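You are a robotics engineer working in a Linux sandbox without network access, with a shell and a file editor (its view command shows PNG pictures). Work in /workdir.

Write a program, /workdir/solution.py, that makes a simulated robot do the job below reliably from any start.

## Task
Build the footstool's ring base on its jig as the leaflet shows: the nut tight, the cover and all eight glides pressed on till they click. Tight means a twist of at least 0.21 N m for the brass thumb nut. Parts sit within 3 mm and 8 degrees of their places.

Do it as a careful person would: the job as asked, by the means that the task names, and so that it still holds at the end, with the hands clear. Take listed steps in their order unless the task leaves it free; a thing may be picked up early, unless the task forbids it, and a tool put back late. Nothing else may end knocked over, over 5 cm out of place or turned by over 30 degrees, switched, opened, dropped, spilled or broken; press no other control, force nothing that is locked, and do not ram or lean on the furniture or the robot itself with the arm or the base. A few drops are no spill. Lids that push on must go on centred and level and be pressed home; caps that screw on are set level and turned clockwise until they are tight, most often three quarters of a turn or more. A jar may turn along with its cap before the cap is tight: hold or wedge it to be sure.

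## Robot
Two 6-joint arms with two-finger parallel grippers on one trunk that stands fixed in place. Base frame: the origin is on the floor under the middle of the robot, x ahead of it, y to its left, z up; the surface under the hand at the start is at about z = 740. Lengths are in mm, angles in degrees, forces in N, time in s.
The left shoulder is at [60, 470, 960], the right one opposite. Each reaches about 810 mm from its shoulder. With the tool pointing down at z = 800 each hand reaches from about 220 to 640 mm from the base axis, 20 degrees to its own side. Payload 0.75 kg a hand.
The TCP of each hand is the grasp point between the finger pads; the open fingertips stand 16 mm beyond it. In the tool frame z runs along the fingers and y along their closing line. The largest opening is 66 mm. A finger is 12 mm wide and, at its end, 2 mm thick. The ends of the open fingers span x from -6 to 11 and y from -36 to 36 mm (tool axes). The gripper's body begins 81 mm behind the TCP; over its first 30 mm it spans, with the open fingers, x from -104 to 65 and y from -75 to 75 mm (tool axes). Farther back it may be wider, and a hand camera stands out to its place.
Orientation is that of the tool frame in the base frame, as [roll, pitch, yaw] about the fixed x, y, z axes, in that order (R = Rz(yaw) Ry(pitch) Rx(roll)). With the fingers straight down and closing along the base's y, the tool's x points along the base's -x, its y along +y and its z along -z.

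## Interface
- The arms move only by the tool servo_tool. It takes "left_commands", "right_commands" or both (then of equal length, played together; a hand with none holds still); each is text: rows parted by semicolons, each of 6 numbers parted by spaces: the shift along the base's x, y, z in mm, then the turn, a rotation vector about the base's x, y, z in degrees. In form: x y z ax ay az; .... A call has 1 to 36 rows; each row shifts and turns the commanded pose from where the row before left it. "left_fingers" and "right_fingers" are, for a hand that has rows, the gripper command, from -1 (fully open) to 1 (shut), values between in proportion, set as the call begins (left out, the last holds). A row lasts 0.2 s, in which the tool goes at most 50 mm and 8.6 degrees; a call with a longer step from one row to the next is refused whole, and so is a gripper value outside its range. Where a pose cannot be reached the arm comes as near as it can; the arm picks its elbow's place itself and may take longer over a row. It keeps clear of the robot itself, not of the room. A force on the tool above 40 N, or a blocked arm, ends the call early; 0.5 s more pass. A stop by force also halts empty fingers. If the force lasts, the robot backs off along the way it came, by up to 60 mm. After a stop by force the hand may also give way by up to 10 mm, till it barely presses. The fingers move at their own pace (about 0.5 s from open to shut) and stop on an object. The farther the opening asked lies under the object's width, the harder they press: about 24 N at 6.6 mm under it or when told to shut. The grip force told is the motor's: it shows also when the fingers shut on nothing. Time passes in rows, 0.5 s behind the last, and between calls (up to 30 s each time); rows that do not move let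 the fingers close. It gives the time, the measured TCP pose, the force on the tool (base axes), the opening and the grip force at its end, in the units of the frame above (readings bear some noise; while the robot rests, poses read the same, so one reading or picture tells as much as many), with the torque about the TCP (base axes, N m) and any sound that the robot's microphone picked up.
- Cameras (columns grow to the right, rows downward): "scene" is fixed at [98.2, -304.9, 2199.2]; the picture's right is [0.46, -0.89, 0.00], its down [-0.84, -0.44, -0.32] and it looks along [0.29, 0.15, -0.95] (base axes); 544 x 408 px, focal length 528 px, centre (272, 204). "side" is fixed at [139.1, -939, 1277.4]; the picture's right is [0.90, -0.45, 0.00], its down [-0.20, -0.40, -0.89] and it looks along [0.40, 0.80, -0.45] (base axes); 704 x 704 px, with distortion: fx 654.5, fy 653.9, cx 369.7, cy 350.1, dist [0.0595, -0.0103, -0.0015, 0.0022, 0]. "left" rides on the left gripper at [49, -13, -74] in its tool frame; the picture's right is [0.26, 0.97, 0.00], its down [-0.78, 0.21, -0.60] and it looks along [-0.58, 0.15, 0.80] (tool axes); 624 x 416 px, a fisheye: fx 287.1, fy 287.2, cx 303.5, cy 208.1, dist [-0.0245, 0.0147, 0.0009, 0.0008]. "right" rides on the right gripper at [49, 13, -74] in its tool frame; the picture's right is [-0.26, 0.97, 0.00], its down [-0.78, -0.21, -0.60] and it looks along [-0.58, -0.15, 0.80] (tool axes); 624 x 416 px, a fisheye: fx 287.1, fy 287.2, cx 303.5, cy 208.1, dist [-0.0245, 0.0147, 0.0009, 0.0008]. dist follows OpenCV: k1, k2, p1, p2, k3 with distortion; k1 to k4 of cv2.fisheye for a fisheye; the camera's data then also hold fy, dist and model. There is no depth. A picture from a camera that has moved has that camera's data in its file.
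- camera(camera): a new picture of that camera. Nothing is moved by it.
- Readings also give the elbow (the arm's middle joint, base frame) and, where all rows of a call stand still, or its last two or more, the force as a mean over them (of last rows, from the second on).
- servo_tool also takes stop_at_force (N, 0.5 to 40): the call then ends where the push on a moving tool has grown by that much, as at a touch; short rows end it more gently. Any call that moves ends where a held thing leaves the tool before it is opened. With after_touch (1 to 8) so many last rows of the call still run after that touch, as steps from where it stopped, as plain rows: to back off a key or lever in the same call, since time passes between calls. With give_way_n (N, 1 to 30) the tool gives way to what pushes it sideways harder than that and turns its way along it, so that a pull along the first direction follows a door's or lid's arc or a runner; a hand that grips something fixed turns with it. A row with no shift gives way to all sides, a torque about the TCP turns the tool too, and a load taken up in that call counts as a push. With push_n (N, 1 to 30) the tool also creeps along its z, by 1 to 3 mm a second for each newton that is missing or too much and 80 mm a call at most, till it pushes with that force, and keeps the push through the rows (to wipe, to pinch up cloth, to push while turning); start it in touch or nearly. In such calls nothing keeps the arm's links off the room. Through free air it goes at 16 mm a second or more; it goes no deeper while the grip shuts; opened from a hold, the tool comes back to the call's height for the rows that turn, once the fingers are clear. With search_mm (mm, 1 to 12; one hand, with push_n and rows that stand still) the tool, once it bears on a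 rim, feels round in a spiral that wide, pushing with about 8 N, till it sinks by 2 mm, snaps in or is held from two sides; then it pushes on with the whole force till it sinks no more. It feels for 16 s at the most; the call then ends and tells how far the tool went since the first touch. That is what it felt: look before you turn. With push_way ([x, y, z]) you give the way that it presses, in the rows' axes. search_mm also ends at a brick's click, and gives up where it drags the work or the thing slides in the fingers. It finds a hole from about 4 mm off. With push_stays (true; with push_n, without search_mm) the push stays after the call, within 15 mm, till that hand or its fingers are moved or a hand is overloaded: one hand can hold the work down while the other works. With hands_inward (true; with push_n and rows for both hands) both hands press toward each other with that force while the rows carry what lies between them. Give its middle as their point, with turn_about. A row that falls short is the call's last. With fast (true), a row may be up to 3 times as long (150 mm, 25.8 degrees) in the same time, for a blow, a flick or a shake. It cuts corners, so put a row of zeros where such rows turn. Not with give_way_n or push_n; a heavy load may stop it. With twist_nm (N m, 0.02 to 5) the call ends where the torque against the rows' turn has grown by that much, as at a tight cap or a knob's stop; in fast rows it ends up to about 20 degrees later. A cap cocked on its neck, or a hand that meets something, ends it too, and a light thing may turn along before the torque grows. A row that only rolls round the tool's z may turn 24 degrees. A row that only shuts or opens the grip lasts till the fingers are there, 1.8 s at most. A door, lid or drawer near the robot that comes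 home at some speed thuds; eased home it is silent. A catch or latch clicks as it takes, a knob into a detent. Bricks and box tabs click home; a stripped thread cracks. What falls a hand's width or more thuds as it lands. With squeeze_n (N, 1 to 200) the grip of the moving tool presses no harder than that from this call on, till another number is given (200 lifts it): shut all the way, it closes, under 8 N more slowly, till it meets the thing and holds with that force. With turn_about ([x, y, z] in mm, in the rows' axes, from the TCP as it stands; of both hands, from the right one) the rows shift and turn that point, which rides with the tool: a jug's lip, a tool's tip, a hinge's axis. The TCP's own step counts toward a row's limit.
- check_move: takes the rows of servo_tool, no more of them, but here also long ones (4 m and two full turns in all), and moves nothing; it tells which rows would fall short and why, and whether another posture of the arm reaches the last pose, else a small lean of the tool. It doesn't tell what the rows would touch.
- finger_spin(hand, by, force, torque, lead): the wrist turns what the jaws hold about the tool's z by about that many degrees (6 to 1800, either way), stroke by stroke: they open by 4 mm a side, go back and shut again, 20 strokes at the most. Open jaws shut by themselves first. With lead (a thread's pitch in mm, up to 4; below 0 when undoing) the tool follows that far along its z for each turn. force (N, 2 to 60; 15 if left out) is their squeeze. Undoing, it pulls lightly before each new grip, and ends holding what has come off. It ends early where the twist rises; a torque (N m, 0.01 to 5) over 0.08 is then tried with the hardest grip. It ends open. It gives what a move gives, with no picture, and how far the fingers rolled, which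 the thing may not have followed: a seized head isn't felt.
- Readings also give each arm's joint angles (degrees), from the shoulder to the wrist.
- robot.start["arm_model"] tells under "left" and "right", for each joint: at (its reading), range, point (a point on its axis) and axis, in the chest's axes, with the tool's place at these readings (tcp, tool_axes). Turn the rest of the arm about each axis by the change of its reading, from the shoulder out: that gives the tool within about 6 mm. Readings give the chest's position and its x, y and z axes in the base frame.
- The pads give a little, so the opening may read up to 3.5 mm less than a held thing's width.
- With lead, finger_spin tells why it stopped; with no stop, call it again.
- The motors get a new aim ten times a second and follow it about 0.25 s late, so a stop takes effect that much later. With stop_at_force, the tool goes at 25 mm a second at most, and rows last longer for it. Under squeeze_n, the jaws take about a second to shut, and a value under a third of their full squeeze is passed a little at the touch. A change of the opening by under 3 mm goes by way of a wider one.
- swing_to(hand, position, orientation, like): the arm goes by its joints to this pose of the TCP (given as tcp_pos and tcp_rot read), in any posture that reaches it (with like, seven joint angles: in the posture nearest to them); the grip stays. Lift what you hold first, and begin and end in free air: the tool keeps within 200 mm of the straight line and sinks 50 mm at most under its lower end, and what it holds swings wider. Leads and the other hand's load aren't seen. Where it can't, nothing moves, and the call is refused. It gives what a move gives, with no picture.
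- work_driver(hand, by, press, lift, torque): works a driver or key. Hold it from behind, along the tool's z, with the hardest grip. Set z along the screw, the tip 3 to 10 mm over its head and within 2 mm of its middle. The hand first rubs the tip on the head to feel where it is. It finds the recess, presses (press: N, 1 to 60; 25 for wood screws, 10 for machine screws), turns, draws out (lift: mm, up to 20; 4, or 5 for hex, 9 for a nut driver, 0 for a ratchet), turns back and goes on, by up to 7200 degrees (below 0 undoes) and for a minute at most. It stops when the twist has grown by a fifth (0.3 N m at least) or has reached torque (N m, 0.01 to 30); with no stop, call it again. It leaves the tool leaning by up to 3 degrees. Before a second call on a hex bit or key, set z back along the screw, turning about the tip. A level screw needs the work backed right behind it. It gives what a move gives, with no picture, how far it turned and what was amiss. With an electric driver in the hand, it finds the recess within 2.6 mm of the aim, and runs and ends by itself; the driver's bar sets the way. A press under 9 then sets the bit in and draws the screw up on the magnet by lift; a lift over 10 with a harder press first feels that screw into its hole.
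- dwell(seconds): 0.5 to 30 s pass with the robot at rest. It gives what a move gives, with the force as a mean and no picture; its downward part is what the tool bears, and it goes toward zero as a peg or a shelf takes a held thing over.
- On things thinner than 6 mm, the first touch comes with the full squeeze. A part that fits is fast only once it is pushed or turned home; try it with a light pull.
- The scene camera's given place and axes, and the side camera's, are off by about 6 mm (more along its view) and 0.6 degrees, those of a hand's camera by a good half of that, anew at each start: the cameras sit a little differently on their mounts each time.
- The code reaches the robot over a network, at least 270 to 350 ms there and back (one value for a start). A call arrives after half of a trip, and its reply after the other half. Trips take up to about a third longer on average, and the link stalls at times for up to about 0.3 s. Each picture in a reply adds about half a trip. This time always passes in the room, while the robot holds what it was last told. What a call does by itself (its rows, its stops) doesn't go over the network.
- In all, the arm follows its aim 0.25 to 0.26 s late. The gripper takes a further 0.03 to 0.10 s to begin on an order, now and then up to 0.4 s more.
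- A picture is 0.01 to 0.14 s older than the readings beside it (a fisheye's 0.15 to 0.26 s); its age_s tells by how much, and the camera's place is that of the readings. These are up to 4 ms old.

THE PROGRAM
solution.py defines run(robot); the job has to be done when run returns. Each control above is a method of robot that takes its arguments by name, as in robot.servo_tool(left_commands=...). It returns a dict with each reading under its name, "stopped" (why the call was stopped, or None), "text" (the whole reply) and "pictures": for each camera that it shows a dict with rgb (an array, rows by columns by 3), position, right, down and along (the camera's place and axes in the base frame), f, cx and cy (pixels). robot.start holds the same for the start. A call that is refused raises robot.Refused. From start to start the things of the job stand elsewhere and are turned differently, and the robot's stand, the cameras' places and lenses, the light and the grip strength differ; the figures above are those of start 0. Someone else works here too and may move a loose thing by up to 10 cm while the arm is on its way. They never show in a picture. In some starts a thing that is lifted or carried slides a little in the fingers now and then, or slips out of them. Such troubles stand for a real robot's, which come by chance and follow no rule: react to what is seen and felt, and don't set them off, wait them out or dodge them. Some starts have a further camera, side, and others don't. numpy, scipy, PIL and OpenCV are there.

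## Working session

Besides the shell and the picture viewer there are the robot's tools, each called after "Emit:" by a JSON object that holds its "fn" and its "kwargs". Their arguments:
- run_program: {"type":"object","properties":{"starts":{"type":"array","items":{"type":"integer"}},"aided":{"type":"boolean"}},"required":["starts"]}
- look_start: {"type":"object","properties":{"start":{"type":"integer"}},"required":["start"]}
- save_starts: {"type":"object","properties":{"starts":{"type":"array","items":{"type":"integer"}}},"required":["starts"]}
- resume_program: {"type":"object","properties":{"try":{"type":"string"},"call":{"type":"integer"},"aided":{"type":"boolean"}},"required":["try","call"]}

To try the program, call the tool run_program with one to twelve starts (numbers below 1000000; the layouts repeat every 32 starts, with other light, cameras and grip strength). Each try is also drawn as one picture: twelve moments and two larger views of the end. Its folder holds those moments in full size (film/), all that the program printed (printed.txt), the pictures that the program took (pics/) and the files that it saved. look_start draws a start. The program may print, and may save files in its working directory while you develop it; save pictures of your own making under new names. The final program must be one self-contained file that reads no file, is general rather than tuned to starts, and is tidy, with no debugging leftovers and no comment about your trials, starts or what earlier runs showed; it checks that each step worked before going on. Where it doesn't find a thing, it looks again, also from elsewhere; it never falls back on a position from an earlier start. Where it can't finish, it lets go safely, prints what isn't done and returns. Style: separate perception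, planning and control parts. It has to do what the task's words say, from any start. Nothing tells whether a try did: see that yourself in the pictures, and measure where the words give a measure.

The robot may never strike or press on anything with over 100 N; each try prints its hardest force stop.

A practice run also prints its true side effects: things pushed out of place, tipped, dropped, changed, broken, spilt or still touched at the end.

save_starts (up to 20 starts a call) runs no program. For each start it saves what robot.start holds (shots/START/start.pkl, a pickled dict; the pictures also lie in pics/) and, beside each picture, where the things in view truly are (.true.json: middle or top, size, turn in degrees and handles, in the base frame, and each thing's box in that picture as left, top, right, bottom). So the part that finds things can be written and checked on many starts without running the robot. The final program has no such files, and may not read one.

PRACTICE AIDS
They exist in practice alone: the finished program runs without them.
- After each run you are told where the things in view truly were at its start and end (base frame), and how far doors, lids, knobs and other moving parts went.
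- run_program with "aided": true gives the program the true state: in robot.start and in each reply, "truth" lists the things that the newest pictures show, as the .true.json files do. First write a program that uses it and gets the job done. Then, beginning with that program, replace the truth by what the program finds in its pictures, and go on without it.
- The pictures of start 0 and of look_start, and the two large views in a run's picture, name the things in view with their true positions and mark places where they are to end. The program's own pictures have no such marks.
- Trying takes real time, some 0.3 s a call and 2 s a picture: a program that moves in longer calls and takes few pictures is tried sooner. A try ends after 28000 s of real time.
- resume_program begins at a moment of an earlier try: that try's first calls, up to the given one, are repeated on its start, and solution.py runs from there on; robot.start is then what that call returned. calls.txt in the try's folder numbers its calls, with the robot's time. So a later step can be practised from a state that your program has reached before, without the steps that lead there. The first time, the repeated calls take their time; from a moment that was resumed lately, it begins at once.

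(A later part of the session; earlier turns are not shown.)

```bash
cd /workdir && cat src/m_*.py src/n_*.py src/i_*.py
```

```text
# ======================================================================================
# Control: the arms
# ======================================================================================

class Arm:
    """Moves one arm along joint paths, leading each joint by its sag and its friction's slack."""

    GIVE = vec(0.73, 0.225, 0.2, 0.6, 0.48, 3.0)  # degrees for each N m
    SAG = vec(0, 2.7, 1.9, 4.3, 2.7, 3.2)  # degrees for each metre of the hand's lever
    SLACK = vec(0.25, 0.02, 0.16, 0.08, 0.05, 0.26)  # degrees, without load
    LOAD_SLACK = vec(0, 0.53, 0.37, 0.2, 0.7, 0)  # more, for each degree of sag
    MAX_ROWS = 36

    def __init__(self, robot, side):
        self.robot, self.side = robot, side
        self.nominal = self.linkage = Linkage(side)
        self.load = self.grasp = None  # the part in the hand, and the tool's pose in its frame
        self.clicked = False
        self.take(robot.start)
        self.forget_aim()

    def take(self, reply):
        self.reply = reply
        turn = Rotation.from_euler("xyz", self.reading("tcp_rot"), degrees=True)
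        self.q = self.nominal.joints(pose(self.reading("tcp_pos"), turn.as_matrix()), nearest=True)
        sounds = str(reply.get("heard", ""))
        if "snap" in sounds or "pop" in sounds:
            self.clicked = sounds.rfind("snap") > sounds.rfind("pop")
        if self.load:
            self.load.frame = self.tool @ inverse(self.grasp)

    def reading(self, name):
        return np.array(self.reply[f"{self.side}_{name}"], float)

    @property
    def tool(self):
        return self.linkage.tool(self.q)

    @property
    def width(self):
        return float(self.reading("width"))

    @property
    def flipped(self):
        return self.reading("joint angles")[5] < 0

    def send(self, aims, opening=None, **options):
        """Plays commanded poses, one a row. Tells whether no twist has cut them short."""
        if opening is not None:
            options[f"{self.side}_fingers"] = float(np.clip(1 - 2 * opening / WIDEST, -1, 1))
        rows = []
        for start, end in zip([self.aim] + aims, aims):
            step = step_between(start, end)
            count = int(max(norm(step[:3]) / 49, norm(step[3:]) / 8.5)) + 1
            rows += [np.round(step / count, 3)] * count
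        for first in range(0, len(rows), self.MAX_ROWS):
            some = rows[first:first + self.MAX_ROWS]
            text = ";".join(" ".join(f"{value:.3f}" for value in row) for row in some)
            self.take(self.robot.servo_tool(**{f"{self.side}_commands": text}, **options))
            for row in some:
                self.aim = nudged(self.aim, row)
            hitch = self.reply["stopped"] or next((k for k in self.reply if "reach" in k), None)
            if hitch:
                self.forget_aim()
            if self.load and self.width < 5:
                dropped, self.load = self.load, None
                raise Trouble(f"the {dropped.shape.name} slipped out of the fingers")
            if hitch and "twist_nm" in options:
                return False
            if hitch:
                raise Trouble(f"the {self.side} arm was stopped: {hitch}")
        return True

    def unflip(self, joints):
        """Takes a wrist that has turned over back to these joint angles."""
        goal = self.nominal.tool(joints)
        angles = Rotation.from_matrix(goal[:3, :3]).as_euler("xyz", degrees=True)
        self.take(self.robot.swing_to(
            hand=self.side, position=goal[:3, 3].tolist(), orientation=angles.tolist(),
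            like=np.insert(joints, 2, 0).tolist()))
        self.forget_aim()

    def levers(self, joints, point):
        """Each joint's torque for a newton upward at a point of the tool."""
        point = apply(self.nominal.tool(joints), point)
        return np.degrees(self.nominal.jacobian(joints, point)[2]) / 1000

    def command(self, joints, sense=0):
        """The command under which the joints, each turning in its sense, come to these angles."""
        sag = self.SAG * self.levers(joints, (8, 0, -95))
        return joints + sag + sense * (self.SLACK + self.LOAD_SLACK * abs(sag))

    def forget_aim(self):
        self.aim = self.nominal.tool(self.command(self.q))

    def follow(self, path, free=True, **options):
        """Runs along a joint path and eases to a halt; `free` says that it ends in free air."""
        if not np.isfinite(path).all():
            raise Trouble(f"the {self.side} arm doesn't reach that far")
        *path, end = [self.q] + list(path)
        while abs(end - path[-1]) @ self.linkage.SWEEP > 8:
            path.append(end + 0.35 * (path[-1] - end))
        aims, rest, sense = [], self.q, np.zeros(6)
        for joints in path[1:] + [end, end]:
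            moves = abs(joints - rest) * self.linkage.SWEEP > 0.45
            sense = np.where(moves, np.sign(joints - rest), sense)
            rest = np.where(moves, joints, rest)
            aims.append(self.nominal.tool(self.command(rest, sense)))
        done = self.send(aims, **options)
        if done and free:
            self.aim = self.nominal.tool(self.command(rest, sense) + 0.75 * (self.q - rest))
        return done

    def line(self, goal, pace):
        """The joint path on which the tool goes straight, `pace` mm a row."""
        step = step_between(self.tool, goal)
        count = int(max(norm(step[:3]) / pace, norm(step[3:]) / 6)) + 1
        tools = [nudged(self.tool, step * (k + 1) / count) for k in range(count)]
        return self.linkage.joints(np.array(tools))

    def move(self, goal, pace=12, **options):
        self.follow(self.line(goal, pace), **options)

    def line_up(self, goal, back, gaps, within=1.2):
        """Comes up to a pose in stages, `gaps` mm off in the direction `back`, and onto its line."""
        for gap in gaps:
            self.move(shifted(goal, gap * back))
        for _ in range(3):
            miss = (self.tool - goal)[:3, 3]
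            if norm(np.cross(miss, back)) < within:
                break
            self.move(shifted(goal, np.clip(miss @ back, gaps[-1] - 1, gaps[-1] + 1) * back))

    def shut(self):
        self.send([self.aim] * 3, 0)

    def let_go(self, opening):
        self.load = None
        self.send([self.aim] * 3, opening)

    def push(self, force):
        """Presses down with this force, beyond the joints' friction, from where the tool rests."""
        beyond = -force * self.GIVE * self.levers(self.q, (PAD_MIDDLE, 0, FINGERTIP - 4))
        command = self.command(self.q, np.clip(8 * beyond, -1, 1)) + beyond
        step = step_between(self.aim, self.nominal.tool(command))
        self.send([nudged(self.aim, step * share) for share in (0.35, 0.7, 1, 1)])

    def feel_for_hole(self):
        """Lets the robot slide the held part round on a rim till it sinks."""
        start = self.command(self.q)
        self.send([self.aim] * 2, push_n=4, push_way=[0, 0, -1], search_mm=5)
        self.forget_aim()

    def relax(self):
        """Takes the command back to where the tool is."""
        rest = self.nominal.tool(self.command(self.q))
        self.send([nudged(self.aim, step_between(self.aim, rest) / 2), rest])


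class Arms:
    """Moves either arm about the bench, with the other one out of the way."""

    def __init__(self, robot):
        self.by_side = {side: Arm(robot, side) for side in Calibration.SIDES}
        self.bench = None

    def __iter__(self):
        return iter(self.by_side.values())

    @property
    def linkages(self):
        return {arm.side: arm.linkage for arm in self}

    def other(self, arm):
        return next(other for other in self if other is not arm)

    def nearest(self, point):
        return min(self, key=lambda arm: arm.linkage.reach(point))

    def travel(self, arm, joints, alone=True):
        """Takes an arm to these joint angles. An empty hand opens on the way."""
        other = self.other(arm)
        if alone:
            self.park(other)
        if arm.flipped:
            arm.follow(np.linspace(arm.q, raised(arm.linkage, arm.q, TABLE + 260), 12)[1:])
            arm.unflip(PARKED)
        balls = hand_balls(grasps_of(arm.load.shape).opening if arm.load else WIDEST)
        if arm.load:
            held = part_balls(arm.load.shape)
            balls = np.r_[balls, np.c_[apply(inverse(arm.grasp), held[:, :3]), held[:, 3]]]
        things = (self.bench.things(arm.load) if self.bench else []) + [Thing(HAND, other.tool)]
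        path = route(arm.linkage, arm.q, joints, balls, Obstacles(things))
        if path is None:
            raise Trouble(f"the {arm.side} arm has no clear way")
        arm.follow(path, opening=None if arm.load else WIDEST)

    def travel_to(self, arm, tool, alone=True):
        joints = arm.linkage.joints(tool)
        if not np.isfinite(joints).all():
            raise Trouble(f"the {arm.side} arm doesn't reach that far")
        self.travel(arm, joints, alone)

    def park(self, *arms):
        for arm in arms:
            if abs(arm.q - PARKED).max() > 4:
                self.travel(arm, PARKED, alone=False)
# ======================================================================================
# Control: looking
# ======================================================================================

class Eyes:
    """Takes the pictures from which the picture of the bench is kept up to date."""

    def __init__(self, robot, arms):
        self.robot, self.arms, self.mounts = robot, arms, None

    @property
    def bench(self):
        return self.arms.bench

    def picture(self, camera):
        return Picture(self.robot.camera(camera=camera)["pictures"][camera])

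    def shot(self, arm):
        return Shot(arm.side, arm.q, arm.width, self.picture(arm.side))

    def developed(self, shot):
        return shot.develop(self.mounts[shot.side], self.arms.linkages[shot.side])

    def look(self, arm):
        return self.bench.add_colours(self.developed(self.shot(arm)))

    def survey(self, views, shift=(0, 0, 0)):
        """Shots of the whole bench, each arm taking its own side."""
        shots = []
        for arm, (ahead, aside, *view) in itertools.product(self.arms, views):
            point = self.bench.home[:3, 3] + vec(ahead, -aside * arm.linkage.sign, 10) + shift
            joints = view_joints(arm.linkage, point, *view)
            if joints is not None:
                self.arms.travel(arm, joints)
                shots.append(self.shot(arm))
        return shots

    def get_bearings(self):
        """Finds the jig, learns the arms' errors from it, and finds the fixtures and parts."""
        fixed = [name for name in ("scene", "side") if name in self.robot.start["pictures"]]
        for cameras in (fixed[:1], fixed, fixed + ["left", "right"]):
            self.arms.park(*self.arms)
            self.arms.bench = Bench(find_jig([self.picture(camera) for camera in cameras]))
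            shots = self.survey(SURVEY)
            by_side = {arm.side: [s for s in shots if s.side == arm.side] for arm in self.arms}
            if not all(by_side.values()):
                continue
            self.mounts = {side: find_mount(some) for side, some in by_side.items()}
            calibration = Calibration(self.mounts, self.bench.home)
            if calibration.learn(shots):
                break
        else:
            raise Trouble("the jig wasn't found")
        for arm in self.arms:
            arm.linkage = calibration.linkages[arm.side]
        self.arms.bench = Bench(calibration.jig)
        self.bench.take_stock([self.developed(shot) for shot in shots])

    def search_bench(self, turn):
        """Seeks all loose parts afresh; each turn looks from slightly different places."""
        shots = self.survey(SURVEY, 35 * level(137 * turn))
        self.bench.take_stock([self.developed(shot) for shot in shots])

    def look_round(self, point, distance, count, *without):
        """Pictures of a point from several sides."""
        arm, pictures = self.arms.nearest(point), []
        obstacles = Obstacles(self.bench.things(*without))
        for joints in views_of(arm.linkage, point, distance, count, obstacles):
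            self.arms.travel(arm, joints)
            pictures.append(self.look(arm))
        return pictures

    def inspect(self, part):
        """Tells from nearby how a loose part lies, or seeks it round about if it has gone."""
        others = self.bench.things(part)
        distance = 170 + part.shape.extent
        if part.middle[2] < TABLE + PIN_TOP + 15:
            pictures = self.look_round(part.middle, distance, 3, part)
            found = identify(part, pictures, others) if pictures else Fit(part.frame)
            if is_convincing(part.shape, found, pictures, others):
                part.frame, part.sure = on_floor(part.shape, found.frame, others), True
                return
        else:
            pictures = []
        self.bench.loose.remove(part)
        pictures += self.look_round(vec(*part.middle[:2], TABLE + 25), 340, 3)
        for found in self.bench.find_parts(pictures, [part.shape]):
            found.failures = part.failures
        raise Trouble(f"a {part.shape.name} isn't where it was")

    def confirm(self, part, arm):
        """Corrects a part's pose from the hand that is about to take it."""
        picture, others = self.look(arm), self.bench.things(part)
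        found = track(part, Doubt(pose(part.middle), 2, 2, 1, 2, 2, 2), [picture], others)
        seen = Thing(part.shape, found.frame)
        inverted = tilt_of(seen.frame) < 30 and seems_inverted(seen, [picture])
        if inverted or not is_convincing(part.shape, found, [picture], others):
            raise Trouble(f"a {part.shape.name} doesn't lie as it did")
        part.frame = on_floor(part.shape, found.frame, others)

    def check_grasp(self, arm, picture):
        """Corrects how the part lies in the hand."""
        part, pads = arm.load, arm.tool @ pose((PAD_MIDDLE, 0, FINGERTIP - 4))
        found = track(part, Doubt(pads, 2.5, 0.4, 2.5, 2, 5, 2), [picture], ())
        if found.merit < 1.3:
            guesses = Doubt(pads).poses(part.frame, lattice(x=(6, 6), ry=(20, 20)))
            fits = [track(Thing(part.shape, guess), Doubt(pads, 4, 0.6, 4, 6, 10, 6), [picture], ())
                    for guess in guesses]
            found = max([found] + fits, key=lambda one: one.merit + 0.1 * (one is found))
        if found.share > 0.4:
            part.frame, arm.grasp = found.frame, inverse(found.frame) @ arm.tool

    def check_jig(self, picture, near, shift=1.5):
        """Corrects the jig's pose as this picture sees it. Tells whether it was there."""
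        jig = self.bench.jig
        self.bench.move_jig(pose((*jig.frame[:2, 3], TABLE), rot(UP * heading(jig.frame[:3, 0]))))
        doubt = Doubt(pose(near), shift, shift, 1.5, 0.3, 0.3, shift / 2)
        found = track(jig, doubt, [picture], self.bench.things(jig))
        if found.share > 0.45:
            self.bench.move_jig(found.frame)
        return found.share > 0.45

    def check_seat(self, seat, picture):
        """Corrects the poses of the jig, and of the hub if the seat is on its stud."""
        if not self.check_jig(picture, seat.frame[:3, 3]):
            self.find_jig_again()
            raise Trouble("the jig has moved")
        hub = seat.base
        if hub.shape is HUB:
            doubt = Doubt(seat.frame, 0.6, 0.6, 0.2, 0.1, 0.1, 0.5)
            hub.frame = fit(hub, doubt, [picture], self.bench.things(hub)).frame

    def find_jig_again(self):
        jig = self.bench.jig
        pictures = self.look_round(jig.frame[:3, 3] + UP * PIN_TOP, 300, 2)
        yaws = heading(jig.frame[:3, 0]) + np.arange(-30, 31, 5)
        if pictures:
            self.bench.move_jig(search_table(JIG, jig.frame[:3, 3], pictures, 112, 7, yaws, 3))
        if not any([self.check_jig(picture, jig.middle, 4) for picture in pictures]):
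            raise Trouble("the jig wasn't found")

    def sits_right(self, part, seat, picture):
        """Whether a part that was let go lies in its seat. Its pose is corrected either way."""
        self.check_seat(seat, picture)
        others = self.bench.things(part)
        doubt = Doubt(seat.frame @ pose(part.shape.middle), 1.5, 1.5, 1.5, 3, 2, 2)
        found = track(Thing(part.shape, seat.frame), doubt, [picture], others)
        part.frame = found.frame
        aside, above = misfit(part, seat)
        return (is_convincing(part.shape, found, [picture], others)
                and aside < 2.7 and above < 4 and tilt_of(found.frame) < 7)
# ======================================================================================
# Planning: where to look from
# ======================================================================================

PARKED = vec(0, -8, 112, 0, 76, 0)
SIGHT_LINE = vec(49, 0, -74), vec(-0.33, 0, 0.944)  # through the clear part of a hand's picture

# Each view: the point looked at (ahead of the jig's middle and toward the arm's own side),
# the camera's distance from it, and the tool's pitch, sideways lean and spin.
SURVEY = [(-170, 380, 340, 0, 6, 0), (0, 380, 380, 0, 12, 15), (170, 330, 360, 15, 6, 20),
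          (150, 220, 370, 10, 0, -10), (0, 260, 320, 0, -10, 35), (-160, 220, 340, -12, 0, 0),
          (-170, 10, 360, 0, 10, -35), (-30, 50, 400, 22, -12, 0), (-60, 110, 330, 0, 20, 60)]


def view_joints(linkage, point, distance, pitch=0, lean=0, spin=0):
    """Joint angles from which the hand's camera sees a point, pitched more if need be."""
    yaw = linkage.outward(point)
    for more in (0, 8, 16, 24, 32, 40, 48, -10, -20):
        turn = rot(level(yaw) * lean * linkage.sign)
        turn = turn @ pointing(point, yaw, pitch + more, -spin * linkage.sign)[:3, :3]
        slant = max(-(turn @ SIGHT_LINE[1])[2] / SIGHT_LINE[1][2], 0.6)
        tool = pose(point, turn) @ pose(-SIGHT_LINE[0] - distance / slant * SIGHT_LINE[1])
        joints = linkage.joints(tool)
        if linkage.allows(joints) and joints[4] > 25 and joints[2] > 35:
            return joints
    return None


def views_of(linkage, point, distance, count, obstacles):
    """Joint angles for up to `count` clear views of a point, from different sides."""
    views, ways = [], []
    for more, (pitch, lean) in itertools.product(
            (0, 50, 110), ((5, 22), (5, -22), (35, 0), (-25, 0), (10, 0), (35, 25), (35, -25))):
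        joints = view_joints(linkage, point, distance + more, pitch, lean)
        if joints is None or len(views) == count:
            continue
        tool = linkage.tool(joints)
        eye = apply(tool, SIGHT_LINE[0])
        if (all(angle_between(eye - point, way) > 18 for way in ways)
                and obstacles.gaps(tool[None], hand_balls(WIDEST), 30)[0] > 24
                and not hidden(point[None], eye, obstacles.things)[0]):
            views.append(joints)
            ways.append(eye - point)
    return views
```

```bash
cd /workdir && cat src/o_*.py src/p_*.py
```

```text
# ======================================================================================
# Control: handling the parts
# ======================================================================================

class Hands:
    """Picks parts up, passes them on, sets them down and presses them home."""

    STAND_OFF = 35

    def __init__(self, arms, eyes):
        self.arms, self.eyes, self.bench = arms, eyes, arms.bench

    def withdraw(self, arm, opening):
        """Opens the fingers a little and draws the hand back."""
        arm.let_go(opening)
        arm.move(backed_off(arm.tool, self.STAND_OFF))

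    def carry(self, part, seats):
        """Takes a part one step on its way to one of the seats. Returns the arm and the place."""
        arm = next((arm for arm in self.arms if arm.load is part), None)
        if arm is None and not part.sure:
            self.eyes.inspect(part)
        way = Way(part, seats, self.bench, self.arms.linkages)
        part.sure = False
        arm = arm or self.pick(part, way)
        for _ in range(4):
            stop = way.next_stop(arm.side, arm.grasp)
            if isinstance(stop, Seat):
                self.put(arm, way, stop)
                return arm, stop
            if stop is None:
                break
            arm = self.hand_over(arm, stop)
        self.lay_down(arm)
        raise Trouble(f"the {part.shape.name} lay badly in the hand")

    def pick(self, part, way):
        choice = way.first_grasp()
        if choice is None:
            raise Trouble(f"no hand gets at the {part.shape.name}")
        side, approach, grasp, opening = choice
        arm = self.arms.by_side[side]
        self.arms.travel_to(arm, backed_off(part.frame @ approach, self.STAND_OFF))
        self.eyes.confirm(part, arm)
        self.grip(arm, part.frame @ approach, opening, part.shape)
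        arm.load, arm.grasp = part, grasp
        closing = arm.tool[:3, 1]
        arm.move(shifted(arm.tool, 28 * unit(UP - closing * closing[2])), 9)
        return arm

    def grip(self, arm, tool, opening, shape):
        """Brings the open fingers round a thing, shuts them, and checks by their width."""
        arm.send([arm.aim], opening)
        arm.line_up(tool, -tool[:3, 2], (20, 13), within=1.8)
        arm.move(backed_off(tool, 6), 5)
        if norm(step_between(arm.tool, backed_off(tool, 6))[:3]) < 5:
            arm.move(tool, 3, free=False)
            arm.shut()
            if min(abs(arm.width - width) for width in GRIP_WIDTHS[shape]) < 3:
                return
        self.withdraw(arm, opening)
        raise Trouble(f"the fingers missed the {shape.name}")

    def put(self, arm, way, seat):
        """Looks at the part and its seat from close by, lowers it in and lets go."""
        part = arm.load
        tool = way.release(arm.side, arm.grasp, seat)[1]
        self.arms.travel_to(arm, way.lookout(arm.side, arm.grasp, tool, seat))
        picture = self.eyes.look(arm)
        self.eyes.check_grasp(arm, picture)
        if seat.depth:
            self.eyes.check_seat(seat, picture)
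        cost, tool = way.release(arm.side, arm.grasp, seat, arm.tool)
        if np.isinf(cost):
            raise Trouble(f"the {part.shape.name} has turned in the fingers")
        arm.clicked = False
        if seat.depth:
            self.insert(arm, tool, seat.depth)
        else:
            arm.line_up(tool, UP, (10, 5), within=3)
            arm.move(shifted(tool, -0.5 * UP), 3, free=False)
        if part.shape is GLIDE and seat.depth:
            self.press_till_click(arm, (4, 7, 10))
        self.withdraw(arm, way.grasps.opening)

    def insert(self, arm, tool, depth):
        """Lowers the held part into its seat, feeling for it if the part stands on top."""
        def height():
            return 0 if arm.clicked else arm.tool[2, 3] - tool[2, 3]

        arm.line_up(tool, UP, depth + vec(12, 7, 3))
        arm.move(shifted(tool, -UP), 3, free=False)
        if height() > 1:
            arm.push(2.5)
        if height() > min(3, depth / 2):
            arm.feel_for_hole()
            arm.move(shifted(arm.tool, -UP * (height() + 1)), 3, free=False)
            arm.push(2.5)
        if height() > 3:
            arm.move(shifted(arm.tool, UP * (depth + 8 - height())), 6)
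            raise Trouble(f"the {arm.load.shape.name} didn't go into its seat")

    @staticmethod
    def press_till_click(arm, forces):
        for force in forces:
            if not arm.clicked:
                arm.push(force)

    def press_home(self, part):
        """Presses on a part's top with shut fingertips. Tells whether it clicked."""
        top = apply(part.frame, UP * part.shape.height)
        side, tool = best_poke(top, self.arms.linkages, Obstacles(self.bench.things(part)))
        arm = self.arms.by_side[side]
        self.arms.travel_to(arm, shifted(tool, 25 * UP))
        arm.shut()
        arm.clicked = False
        arm.line_up(tool, UP, (12, 5), within=1.5)
        arm.move(shifted(tool, -UP), 2, free=False)
        self.press_till_click(arm, (4, 8, 12, 17))
        arm.relax()
        arm.move(shifted(arm.tool, 28 * UP))
        return arm.clicked

    def hand_over(self, giver, handover):
        part, taker = giver.load, self.arms.other(giver)
        self.arms.travel_to(giver, handover.tool)
        planned = part.frame
        self.eyes.check_grasp(giver, self.eyes.look(giver))
        if norm(step_between(planned @ handover.grasp, part.frame @ handover.grasp)) > 10:
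            raise Trouble(f"the {part.shape.name} has turned in the fingers")
        self.arms.travel_to(taker, backed_off(part.frame @ handover.grasp, 45), alone=False)
        picture, others = self.eyes.look(taker), [Thing(HAND, giver.tool)]
        found = track(part, Doubt(pose(part.middle), 3, 3, 3, 1.5, 1.5, 1.5), [picture], others)
        if found.share < 0.4:
            raise Trouble(f"the {taker.side} hand didn't see the {part.shape.name}")
        opening = grasps_of(part.shape).opening
        self.grip(taker, found.frame @ handover.grasp, opening, part.shape)
        taker.load, taker.grasp = part, handover.grasp
        self.withdraw(giver, opening)
        self.arms.park(giver)
        return taker

    def lay_down(self, arm):
        """Lowers the held part onto a free spot, however it lies in the hand, and lets go."""
        part = arm.load
        tool = drop_off(part, arm.grasp, arm.linkage, self.bench)
        self.arms.travel_to(arm, shifted(tool, 25 * UP))
        arm.move(tool, 5, free=False)
        self.withdraw(arm, grasps_of(part.shape).opening)

    def slide_jig(self, angle, goal):
        """Takes the jig by its ring at an angle, and slides it to the goal."""
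        jig = self.bench.jig
        side, grasp = ring_grasp(angle, goal, self.bench, self.arms.linkages)
        arm = self.arms.by_side[side]
        self.arms.travel_to(arm, backed_off(jig.frame @ grasp, self.STAND_OFF + 15))
        self.eyes.check_seat(Seat(jig, grasp), self.eyes.look(arm))
        self.grip(arm, jig.frame @ grasp, RING_OPENING, RING)
        start, way = arm.tool, (goal - jig.frame)[:3, 3] * (1, 1, 0)
        try:
            for _ in range(50):
                gone = (arm.tool - start)[:3, 3] @ unit(way)
                if gone > norm(way) - 2:
                    break
                ahead = shifted(start, unit(way) * min(gone + 10, norm(way)))
                lacking = arm.linkage.joints(ahead, nearest=True) - arm.q
                command = arm.nominal.joints(arm.aim, nearest=True)
                arm.send([arm.nominal.tool(command + share * lacking) for share in (0.5, 1)])
        finally:
            arm.relax()
            self.bench.move_jig(shifted(jig.frame, (arm.tool - start)[:3, 3] * (1, 1, 0)))
            self.withdraw(arm, RING_OPENING)
        self.eyes.find_jig_again()


class NutRunner:
    """Screws the nut down with an upright hand, stroke by stroke."""

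    TIGHT, WANTED = 0.21, 0.27  # N m
    STROKE = 140  # degrees to either side of the wrist's middle
    TRAVEL = 360 * (THREAD_START - NUT_SEAT) / THREAD_PITCH

    def __init__(self, hands):
        self.hands, self.hub = hands, hands.bench.fitted_part(HUB)
        self.arm = hands.arms.nearest(self.hub.middle)
        self.turned, self.idle_twists = 0, []

    def tool(self, spin, turned):
        height = np.interp(turned, (0, self.TRAVEL), (THREAD_START, NUT_SEAT))
        middle = apply(self.hub.frame, UP * (height + NUT.height / 2))
        return pinch(middle, self.arm.linkage.outward(middle) - spin, 0, 3.5) @ pose(0.5 * EX)

    def spin(self):
        return self.arm.q[5] * self.arm.linkage.sign

    def twist(self):
        return abs(self.arm.reading("ft_torque")[2])

    def take_hold(self):
        """Turns the open hand back over the nut, and grips it."""
        arm, goal = self.arm, self.tool(-self.STROKE, self.turned)
        spins = np.arange(self.spin(), -self.STROKE, -8.2)[1:]
        tools = [shifted(self.tool(spin, self.turned), 7 * UP) for spin in [*spins, -self.STROKE]]
        arm.follow(arm.linkage.joints(np.array(tools)))
        arm.line_up(goal, UP, (3, 0), within=1.4)
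        arm.shut()
        if abs(arm.width - GRIP_WIDTHS[NUT][0]) > 3:
            raise Trouble("the fingers missed the nut")

    def stroke(self):
        """Turns clockwise. Tells whether the nut ran freely all the way."""
        arm, start = self.arm, self.spin()
        tools = [self.tool(turn - self.STROKE, self.turned + turn)
                 for turn in np.linspace(0, 2 * self.STROKE - 10, 34)[1:]]
        free = arm.follow(arm.linkage.joints(np.array(tools)), free=False, twist_nm=0.13)
        self.turned += self.spin() - start
        if free:
            self.idle_twists.append(self.twist())
        return free

    def tighten(self):
        """Turns on in small steps. Returns the greatest twist beyond that of free running."""
        arm, start, most = self.arm, self.spin(), 0
        idle = np.median(self.idle_twists or [0.13])
        for _ in range(30):
            if most >= self.WANTED or self.spin() > min(start + 30, 165):
                break
            arm.send([arm.aim @ turning(UP * (1.5 if most < 0.1 else 0.7))] * 2)
            most = max(most, self.twist() - idle)
        self.turned += self.spin() - start
        return most

    def run(self):
        """Returns the twist at which the nut was left."""
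        arm, eyes = self.arm, self.hands.eyes
        start = arm.linkage.joints(self.tool(-self.STROKE, self.turned), nearest=True)
        self.hands.arms.travel(arm, raised(arm.linkage, start, self.tool(0, 0)[2, 3] + 35))
        eyes.check_seat(Seat(self.hub, pose(UP * NUT_SEAT)), eyes.look(arm))
        arm.move(shifted(self.tool(-self.STROKE, self.turned), 8 * UP), opening=NUT_OPENING)
        twists = []
        try:
            for _ in range(12):
                self.take_hold()
                if not self.stroke():
                    twists.append(self.tighten())
                    if twists[-1] >= self.WANTED or len(twists) == 3:
                        break
                arm.let_go(NUT_OPENING)
        finally:
            arm.let_go(NUT_OPENING)
            self.hands.arms.travel(arm, raised(arm.linkage, arm.q, arm.tool[2, 3] + 40))
        return max(twists, default=0)
# ======================================================================================
# The job
# ======================================================================================

class Job:
    """Goes through the leaflet's steps, checking each and trying again where it failed."""

    TRIES = 9

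    def __init__(self, robot):
        self.robot, self.arms = robot, Arms(robot)
        self.eyes = Eyes(robot, self.arms)
        self.bench = self.hands = self.nut_runner = None
        self.searches = 0

    def steps(self):
        def fitting(shape, text):
            return [(text, functools.partial(self.fit, shape))] * PARTS[shape]

        return [("finding the jig and the parts", self.begin),
                ("bringing the jig within reach", self.draw_jig_near),
                *fitting(HUB, "the hub into its nest"),
                *fitting(LEG, "a leg onto its pins"),
                *fitting(DISC, "the clamp disc onto the stud"),
                ("the nut onto the stud and tight", self.fasten_nut),
                *fitting(COVER, "the cover pressed on"),
                *fitting(GLIDE, "a glide pressed on"),
                ("the jig back in its place", self.return_jig)]

    def persist(self, step):
        """Repeats a step until it tells that it is done."""
        trouble = Trouble("it took too many moves")
        for _ in range(self.TRIES):
            try:
                if any(step() for _ in range(6)):
                    return
            except (Trouble, self.robot.Refused) as latest:
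                trouble = latest
        raise Trouble(trouble)

    def begin(self):
        self.eyes.get_bearings()
        self.bench, self.hands = self.arms.bench, Hands(self.arms, self.eyes)
        return True

    def draw_jig_near(self):
        pull = plan_pull(self.bench, self.arms.linkages)
        if pull is None:
            return True
        waiting = [arm.load for arm in self.arms if arm.load] + pull.in_the_way
        if waiting:
            self.carry(waiting[0], places_aside(waiting[0], pull, self.bench, self.arms.linkages))
        else:
            self.hands.slide_jig(pull.angle, pull.goal)
        return False

    def return_jig(self):
        way = apply(inverse(self.bench.jig.frame), self.bench.home[:3, 3])
        if norm(way) < 25:
            return True
        self.hands.slide_jig(heading(-way), self.bench.home)
        return False

    def carry(self, part, seats):
        try:
            return self.hands.carry(part, seats)
        except Trouble:
            part.failures += 1
            raise

    def next_part(self, shape):
        """The part in a hand, else the loose part of this shape that is easiest to take."""
        for arm in self.arms:
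            if arm.load and arm.load.failures % 3 == 2:
                self.hands.lay_down(arm)
            elif arm.load:
                return arm.load
        parts = [part for part in self.bench.loose if part.shape is shape]
        if all(part.failures > 3 for part in parts):
            self.searches += 1
            self.eyes.search_bench(self.searches)
            parts = [part for part in self.bench.loose if part.shape is shape]
        if not parts:
            raise Trouble(f"no loose {shape.name} was found")
        return min(parts, key=lambda part: awkwardness(part, self.bench))

    def fit(self, shape):
        part, seats = self.next_part(shape), free_seats(shape, self.bench)
        arm, seat = self.carry(part, seats)
        if seat not in seats:
            return False
        clicked = arm.clicked
        arm.let_go(WIDEST)
        if not self.eyes.sits_right(part, seat, self.eyes.look(arm)) and not clicked:
            raise Trouble(f"the {shape.name} doesn't sit right")
        if shape in (COVER, GLIDE) and not (clicked or self.hands.press_home(part)):
            raise Trouble(f"the {shape.name} didn't click")
        part.frame = seated(part, seat)
        self.bench.loose.remove(part)
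        self.bench.fitted.append(part)
        return True

    def fasten_nut(self):
        if self.bench.missing(NUT):
            if self.fit(NUT):
                self.nut_runner = NutRunner(self.hands)
            return False
        runner, nut = self.nut_runner, self.bench.fitted_part(NUT)
        twist = runner.run()
        seat = Seat(runner.hub, pose(UP * NUT_SEAT))
        if not self.eyes.sits_right(nut, seat, self.eyes.look(runner.arm)):
            raise Trouble("the nut didn't run down")
        nut.frame = seat.frame
        if twist < runner.TIGHT:
            raise Trouble(f"the nut took only {twist:.2f} N m")
        return True

    def finish(self):
        """Lets go of whatever is held and takes the hands clear."""
        for arm in self.arms:
            try:
                if arm.load:
                    self.hands.lay_down(arm)
                self.arms.park(arm)
            except (Trouble, self.robot.Refused) as trouble:
                print(f"The {arm.side} hand isn't clear: {trouble}.")


def run(robot):
    job = Job(robot)
    steps = job.steps()
    try:
        while steps:
            job.persist(steps[0][1])
            del steps[0]
    except Trouble as trouble:
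        print(f"Stopped, as {trouble}. Not done: {'; '.join(text for text, _ in steps)}.")
    else:
        print("The ring base is built.")
    finally:
        job.finish()
```

```bash
cd /workdir && cat src/f_*.py src/g_*.py
```

```text
# ======================================================================================
# Perception: finding the parts
# ======================================================================================

COLOURS = {HUB: 0, LEG: 0, GLIDE: 1, NUT: 2}


def ramp(values, low, high):
    return np.clip((values - low) / (high - low), 0, 1)


def colour_maps(picture, white):
    """How brown, how blue and how brassy each pixel is, if the bench has the colour `white`."""
    red, green, blue = np.moveaxis(cv2.GaussianBlur(picture.logs, (0, 0), 0.8) - white, -1, 0)
    warmth = red - blue
    tinge = green - (red + blue) / 2 - 0.13 * warmth
    return np.dstack([ramp(-tinge, 0.025, 0.055) * ramp(warmth, 0, 0.07) * ramp(-green, 0, 0.2)
                      * ramp(-warmth, -0.6, -0.45),
                      ramp(-warmth, 0.05, 0.11) * ramp(-red, 0.08, 0.18),
                      ramp(tinge, 0.05, 0.1) * ramp(warmth, 0.3, 0.6)]).astype(np.float32)


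def best_pictures(pictures, point, others, count):
    """The pictures that show a point from nearest by."""
    around = point + np.array([15 * level(angle) for angle in range(0, 360, 90)])
    rated = []
    for picture in pictures:
        if picture.shows(picture.pixels(around)).sum() > 1:
            clear = picture.shows(picture.pixels(around)) & ~hidden(around, picture.eye, others)
            rated.append((norm(picture.eye - point) * (2 - clear.mean()), picture))
    return [picture for _, picture in sorted(rated, key=lambda pair: pair[0])[:count]]


def seems_inverted(thing, pictures):
    """Whether a part lies the other way up. A cap tells by its dark hole; a washer is upright."""
    shape = thing.shape
    if shape not in (GLIDE, COVER):
        return shape in (DISC, NUT) and thing.frame[2, 2] < 0
    doubts = -0.03 * thing.frame[2, 2]
    circle = np.array([level(angle) for angle in range(0, 360, 45)])
    rim = 7.5 if shape is GLIDE else 19.5
    for picture in pictures:
        rise = unit(picture.eye - thing.middle) @ thing.frame[:3, 2]
        points = np.array([1.2 * circle, rim * circle]) + UP * shape.height * (rise > 0)
        pixels = picture.pixels(apply(thing.frame, points))
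        if abs(rise) > 0.25 and picture.shows(pixels).mean(1).min() > 0.6:
            middle, around = np.median(sample(picture.logs, pixels).mean(-1), 1)
            doubts += rise * np.clip(around - middle - 0.13, -0.15, 0.3)
    return doubts > 0


def is_convincing(shape, found, pictures, others):
    """Whether a fit lies on clear edges, with the part's own colour within them."""
    if found.share < 0.5 or found.count < 12:
        return False
    if shape not in COLOURS:
        return True
    colours = []
    for picture in pictures:
        outline = Outline(Thing(shape, found.frame), picture, others)
        inside = apply(found.frame, (outline.points - 3 * outline.outward)[outline.rim])
        colours.extend(sample(picture.maps, picture.pixels(inside))[:, COLOURS[shape]])
    return found.share + np.mean(colours) > 0.72


def on_floor(shape, frame, others):
    """The pose, lifted if the part would sink into what it stands on."""
    points = apply(frame, shape.mesh.points)
    return shifted(frame, UP * max(np.percentile(floor_under(points, others) - points[:, 2], 90), 0))


def refit(thing, pictures, others, shift, turn, reaches=(5, 4, 3, 2, 2, 1.5)):
    doubt = Doubt(pose(thing.middle), *np.repeat([shift, turn], 3))
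    return fit(thing, doubt, pictures, others, reaches)


def home_in(thing, doubt, pictures, others):
    """A random search that narrows in on the pose where a thing's edges and colour show best."""
    outlines = [o for o in (Outline(thing, p, others) for p in pictures) if o.rim.sum() > 4]
    if not outlines:
        return thing.frame
    random = np.random.default_rng(0)
    elite = random.normal(size=(40, 6)) * doubt.spread
    for count, softness in ((400, 500), (200, 500), (120, 0), (120, 0)):
        steps = random.multivariate_normal(elite.mean(0), np.cov(elite.T), count)
        frames, scores = doubt.poses(thing.frame, steps), 0
        for outline in outlines:
            picture = outline.picture
            blur = round(float(np.clip(softness / norm(picture.eye - thing.middle), 1, 3)))
            scores = scores + outline.evidence(thing.frame, frames, blur)
            if thing.shape in COLOURS:
                inside = (outline.points - 3 * outline.outward)[outline.rim][::3]
                colours = sample(picture.maps, picture.pixels(apply_each(frames, inside)))
                scores = scores + colours[..., COLOURS[thing.shape]].sum(1)
        elite = steps[np.argsort(-scores)[:20]]
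    return frames[scores.argmax()]


def track(thing, doubt, pictures, others):
    """The fit of a thing that is about where it is thought to be."""
    starts = thing.frame, home_in(thing, doubt, pictures, others)
    fits = [fit(thing, doubt, pictures, others, (9, 6, 4, 3, 2, 2, 1.5), start) for start in starts]
    return max(fits, key=lambda found: found.merit)


def best_fit(guesses, pictures, others):
    """Fits a part from each of several guesses, and goes on with those that fit best."""
    shape = guesses[0].shape

    def merit(found):
        points = apply(found.frame, shape.mesh.points)
        sunk = np.percentile(floor_under(points, others) - points[:, 2], 95)
        return found.merit - 0.04 * max(sunk - 2, 0)

    turns = {LEG: (15, 6, 5), HUB: (8, 8, 8)}.get(shape, (12, 12, 1))
    starts = [guess.frame for guess in guesses[:2]]
    for guess in guesses:
        doubt = Doubt(guess.frame @ pose(shape.middle), 5, 5, 5, *turns)
        starts.append(home_in(guess, doubt, pictures[:3], others))
    fits = [refit(Thing(shape, frame), pictures[:3], others, 4, 15, (7, 5, 4, 3, 2))
            for frame in starts]
    fits = [refit(Thing(shape, found.frame), pictures, others, 4, 15, (4, 3, 3, 2, 2, 1.5, 1.5))
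            for found in sorted(fits, key=merit)[-3:]]
    return max(fits, key=merit)


def attitudes(tilts, spins=(0,), ways=8):
    """Rotations by each spin about z, then by each tilt toward several sides."""
    return [rot(level(yaw) * tilt) @ rot(UP * spin) for tilt in tilts for spin in spins
            for yaw in np.arange(ways if tilt else 1) * 360 / ways]


def identify(guess, pictures, others):
    """The fit of a part whose middle, and for a leg whose line, is roughly known."""
    shape = guess.shape
    if shape is LEG:
        found = Fit(guess.frame)
        for rolls in (range(0, 360, 60), (0, -35, 35)):
            rolled = [Thing(LEG, found.frame @ turning(LEG_CHORD * roll, LEG.middle))
                      for roll in rolls]
            found = best_fit([way for leg in rolled for way in (leg, leg.turned_over())],
                             pictures, others)
        return found
    if shape is HUB:
        rounds = attitudes((0, 10), range(0, 90, 18), 4), attitudes((88,), (0, 30, 60), 16)
    else:
        rounds = attitudes((0, 25), ways=4), attitudes((25, 55, 90, 180))
    found = Fit(guess.frame)
    for turns in rounds:
        if found.merit < (1.1 if shape is HUB else 1.5):
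            guesses = [guess] + [centred(shape, guess.middle, turn) for turn in turns]
            found = max(found, best_fit(guesses, pictures, others), key=lambda found: found.merit)
    thing = Thing(shape, found.frame)
    if seems_inverted(thing, pictures):
        found = refit(thing.turned_over(), pictures, others, 2, 4, (2, 1.5))
    return found


class Finder:
    """Seeks parts in a set of pictures, laid over each other as seen from above."""

    CELL = 2.5
    LAYERS = np.r_[6:60:7.0, 64:110:10]

    def __init__(self, pictures, bench):
        self.pictures, self.fixed = pictures, bench.fixtures + bench.fitted
        x, y = np.mgrid[-230:440:self.CELL, -560:640:self.CELL]
        self.ground = apply(bench.home, np.dstack([x, y, 0 * x])).astype(np.float32)
        self.open = bench.margin(self.ground) > -12
        self.votes = np.zeros((len(self.LAYERS), *x.shape, 3), np.float32)
        self.rounds = np.zeros((2, *x.shape), np.float32)
        weights, round_weights = np.zeros_like(self.votes[..., :1]), np.zeros_like(self.rounds)
        for picture in pictures:
            nearness = (300 / np.maximum(norm(self.ground - picture.eye), 300)) ** 5
            cells = nearness > 0.06
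            tall = picture.covered([t for t in self.fixed if t.shape is not RACK], TABLE + 28)
            usable = picture.free & ~tall
            maps = np.dstack([picture.maps * usable[..., None], usable])
            for k, height in enumerate(self.LAYERS):
                seen = sample(maps, picture.pixels(self.ground[cells] + UP * height))
                self.votes[k][cells] += seen[:, :3] * nearness[cells, None]
                weights[k][cells] += seen[:, 3:] * nearness[cells, None]
            for k, (radius, height) in enumerate(((DISC.radius, 17), (COVER.radius - 1, 22))):
                score, share = self.roundness(picture, usable, radius, height)
                self.rounds[k] += score * nearness
                round_weights[k] += share * nearness
        self.votes /= weights + 0.03
        self.rounds /= round_weights + 0.15

    def roundness(self, picture, usable, radius, height):
        """How well a level circle round each cell lies on edges, and how much of it shows."""
        pixels = picture.pixels(self.ground + UP * height)
        view = sample(cv2.GaussianBlur(picture.logs, (0, 0), 0.8), pixels)
        shown = cv2.erode(sample(usable, pixels, cv2.INTER_NEAREST), None).astype(np.float32)
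        a, b = cv2.Sobel(view, -1, 0, 1), cv2.Sobel(view, -1, 1, 0)
        scale = shown / ((a * a + b * b).sum(-1) + 0.15)
        u, v = np.mgrid[-15:16, -15:16] * self.CELL
        band = np.exp(-0.5 * ((np.hypot(u, v) - radius) / 1.8) ** 2)
        band, doubled = band / band.sum(), 2 * np.arctan2(v, u)
        score = (cv2.filter2D((a * a - b * b).sum(-1) * scale, -1, band * np.cos(doubled))
                 + cv2.filter2D(2 * (a * b).sum(-1) * scale, -1, band * np.sin(doubled)))
        return cv2.dilate(score, None), cv2.filter2D(shown, -1, band)

    def close(self, points, radius):
        """Takes the cells around some points out of the search."""
        for point in np.atleast_2d(points):
            self.open &= norm(self.ground[..., :2] - point[:2].astype(np.float32)) > radius

    def take_out(self, thing):
        if thing.shape is LEG:
            spine = [(x, 0, leg_height(x)) for x in range(0, 126, 12)]
            self.close(apply(thing.frame, spine), 17)
        else:
            self.close(thing.middle, thing.shape.extent + 3)

    def guess_round(self, shape):
        if shape in (DISC, COVER):
            score = self.rounds[int(shape is COVER)] * 2
        else:
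            layers = self.votes[:6 if shape is HUB else 4, ..., COLOURS[shape]]
            seen = np.sort(layers, 0)[len(layers) // 2:].mean(0) * self.open
            inner, outer = (cv2.GaussianBlur(seen, (0, 0), size * shape.radius / self.CELL)
                            for size in (0.6, 1.8))
            score = 1.6 * (inner - outer)
        cell = np.unravel_index((score * self.open).argmax(), score.shape)
        middle = self.ground[cell] + UP * (7 + shape.height / 2)
        return centred(shape, middle), score[cell] * self.open[cell]

    def guess_leg(self):
        brown = self.votes[..., 0] ** 2 * self.open
        u, v = np.mgrid[-36:37, -36:37] * self.CELL
        best = (-1, None, None)
        for angle in range(0, 180, 5):
            along, across = u * cosd(angle) + v * sind(angle), v * cosd(angle) - u * sind(angle)
            bar = np.exp(-0.5 * (across / 6) ** 2) * ramp(-np.abs(along), -80, -64)
            score = cv2.filter2D(brown.max(0), -1, bar / bar.sum())
            if score.max() > best[0]:
                best = score.max(), np.unravel_index(score.argmax(), score.shape), angle
        score, cell, angle = best
        ends = []
        for way in (-55, 55):
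            end = cell + level(angle)[:2] * way / self.CELL
            i, j = np.clip(end.round().astype(int), 5, np.array(self.open.shape) - 6)
            column = brown[:, i - 5:i + 6, j - 5:j + 6].sum((1, 2)) ** 4 + 1e-9
            ends.append(self.ground[i, j] + UP * (column @ self.LAYERS) / column.sum())
        way = ends[1] - ends[0]
        flat = rot(UP * heading(way))
        turn = rot(turn_onto(flat @ LEG_CHORD, way)) @ flat
        return centred(LEG, np.mean(ends, 0), turn), 1.4 * score

    def find(self, wanted, known):
        """Up to the wanted number of parts of each shape, besides those that are known."""
        found = []
        for thing in known:
            self.take_out(thing)
        for shape in (HUB, GLIDE, NUT, LEG, DISC, COVER):
            count, misses = 0, 0
            while count < wanted.get(shape, 0) and misses < 4:
                guess, score = self.guess_leg() if shape is LEG else self.guess_round(shape)
                if score < 0.25:
                    break
                others = self.fixed + known + found
                pictures = best_pictures(self.pictures, guess.middle, others, 5)
                result = identify(guess, pictures, others)
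                if result.share + 0.3 * min(score, 1) > 0.7:
                    guess = Thing(shape, result.frame, sure=result.merit > 1.45)
                    found.append(guess)
                    count += 1
                else:
                    misses += 1
                self.take_out(guess)
        return found
class Bench:
    """What stands where. `home` is the jig's own place."""

    FIXTURES = {TRAY: (-15, -305, 0), RACK: (-25, 300, 0), LEAFLET: (225, 10, 0)}

    def __init__(self, home):
        self.home, self.jig = home, Thing(JIG, home)
        self.fixtures, self.fitted, self.loose = [self.jig, Thing(CLUTTER, home)], [], []

    def things(self, *without):
        return [thing for thing in self.fixtures + self.fitted + self.loose if thing not in without]

    def fitted_part(self, shape):
        return next(part for part in self.fitted if part.shape is shape)

    def missing(self, shape):
        return PARTS[shape] - sum(part.shape is shape for part in self.fitted)

    def move_jig(self, frame):
        move = frame @ inverse(self.jig.frame)
        for thing in [self.jig] + self.fitted:
            thing.frame = move @ thing.frame

    def margin(self, points):
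        """How far points lie inside the bench's edge."""
        x, y, _ = np.moveaxis(apply(inverse(self.home), points), -1, 0)
        return 200 - np.hypot(np.minimum(x + 18, 0), y - np.clip(y, -350, 440))

    def add_colours(self, picture):
        """Gives a picture its colour maps, taking the bare bench for white."""
        x, y = np.mgrid[-200:440:12, -540:640:12]
        points = apply(self.home, np.c_[x.ravel(), y.ravel(), 0 * x.ravel()])
        points = points[self.margin(points) > 10]
        pixels = picture.pixels(points[np.argsort(norm(points - picture.eye))])
        bare = sample(picture.free & ~picture.covered(self.fixtures), pixels, cv2.INTER_NEAREST) > 0
        if bare.sum() > 20:
            white = np.median(sample(picture.logs, pixels[bare][:600]), 0)
        else:
            white = np.percentile(picture.logs[picture.free > 0], 90, 0)
        picture.maps = colour_maps(picture, white)
        return picture

    def take_stock(self, pictures):
        """Finds the fixtures and all loose parts afresh."""
        del self.fixtures[2:], self.loose[:]
        self.find_fixtures(pictures)
        self.find_parts([self.add_colours(picture) for picture in pictures])

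    def find_fixtures(self, pictures):
        for shape, place in self.FIXTURES.items():
            frame = find_fixture(shape, apply(self.home, place), pictures, self.fixtures)
            if frame is None and shape is LEAFLET:
                frame = self.home @ pose(place)  # keeps the hands out of the space behind the jig
            if frame is not None:
                self.fixtures.append(Thing(shape, frame))

    def find_parts(self, pictures, shapes=PARTS):
        """Adds the parts that the pictures show and that aren't known yet."""
        wanted = {shape: self.missing(shape) - sum(part.shape is shape for part in self.loose)
                  for shape in shapes}
        found = Finder(pictures, self).find(wanted, self.loose)
        self.loose += found
        return found
```

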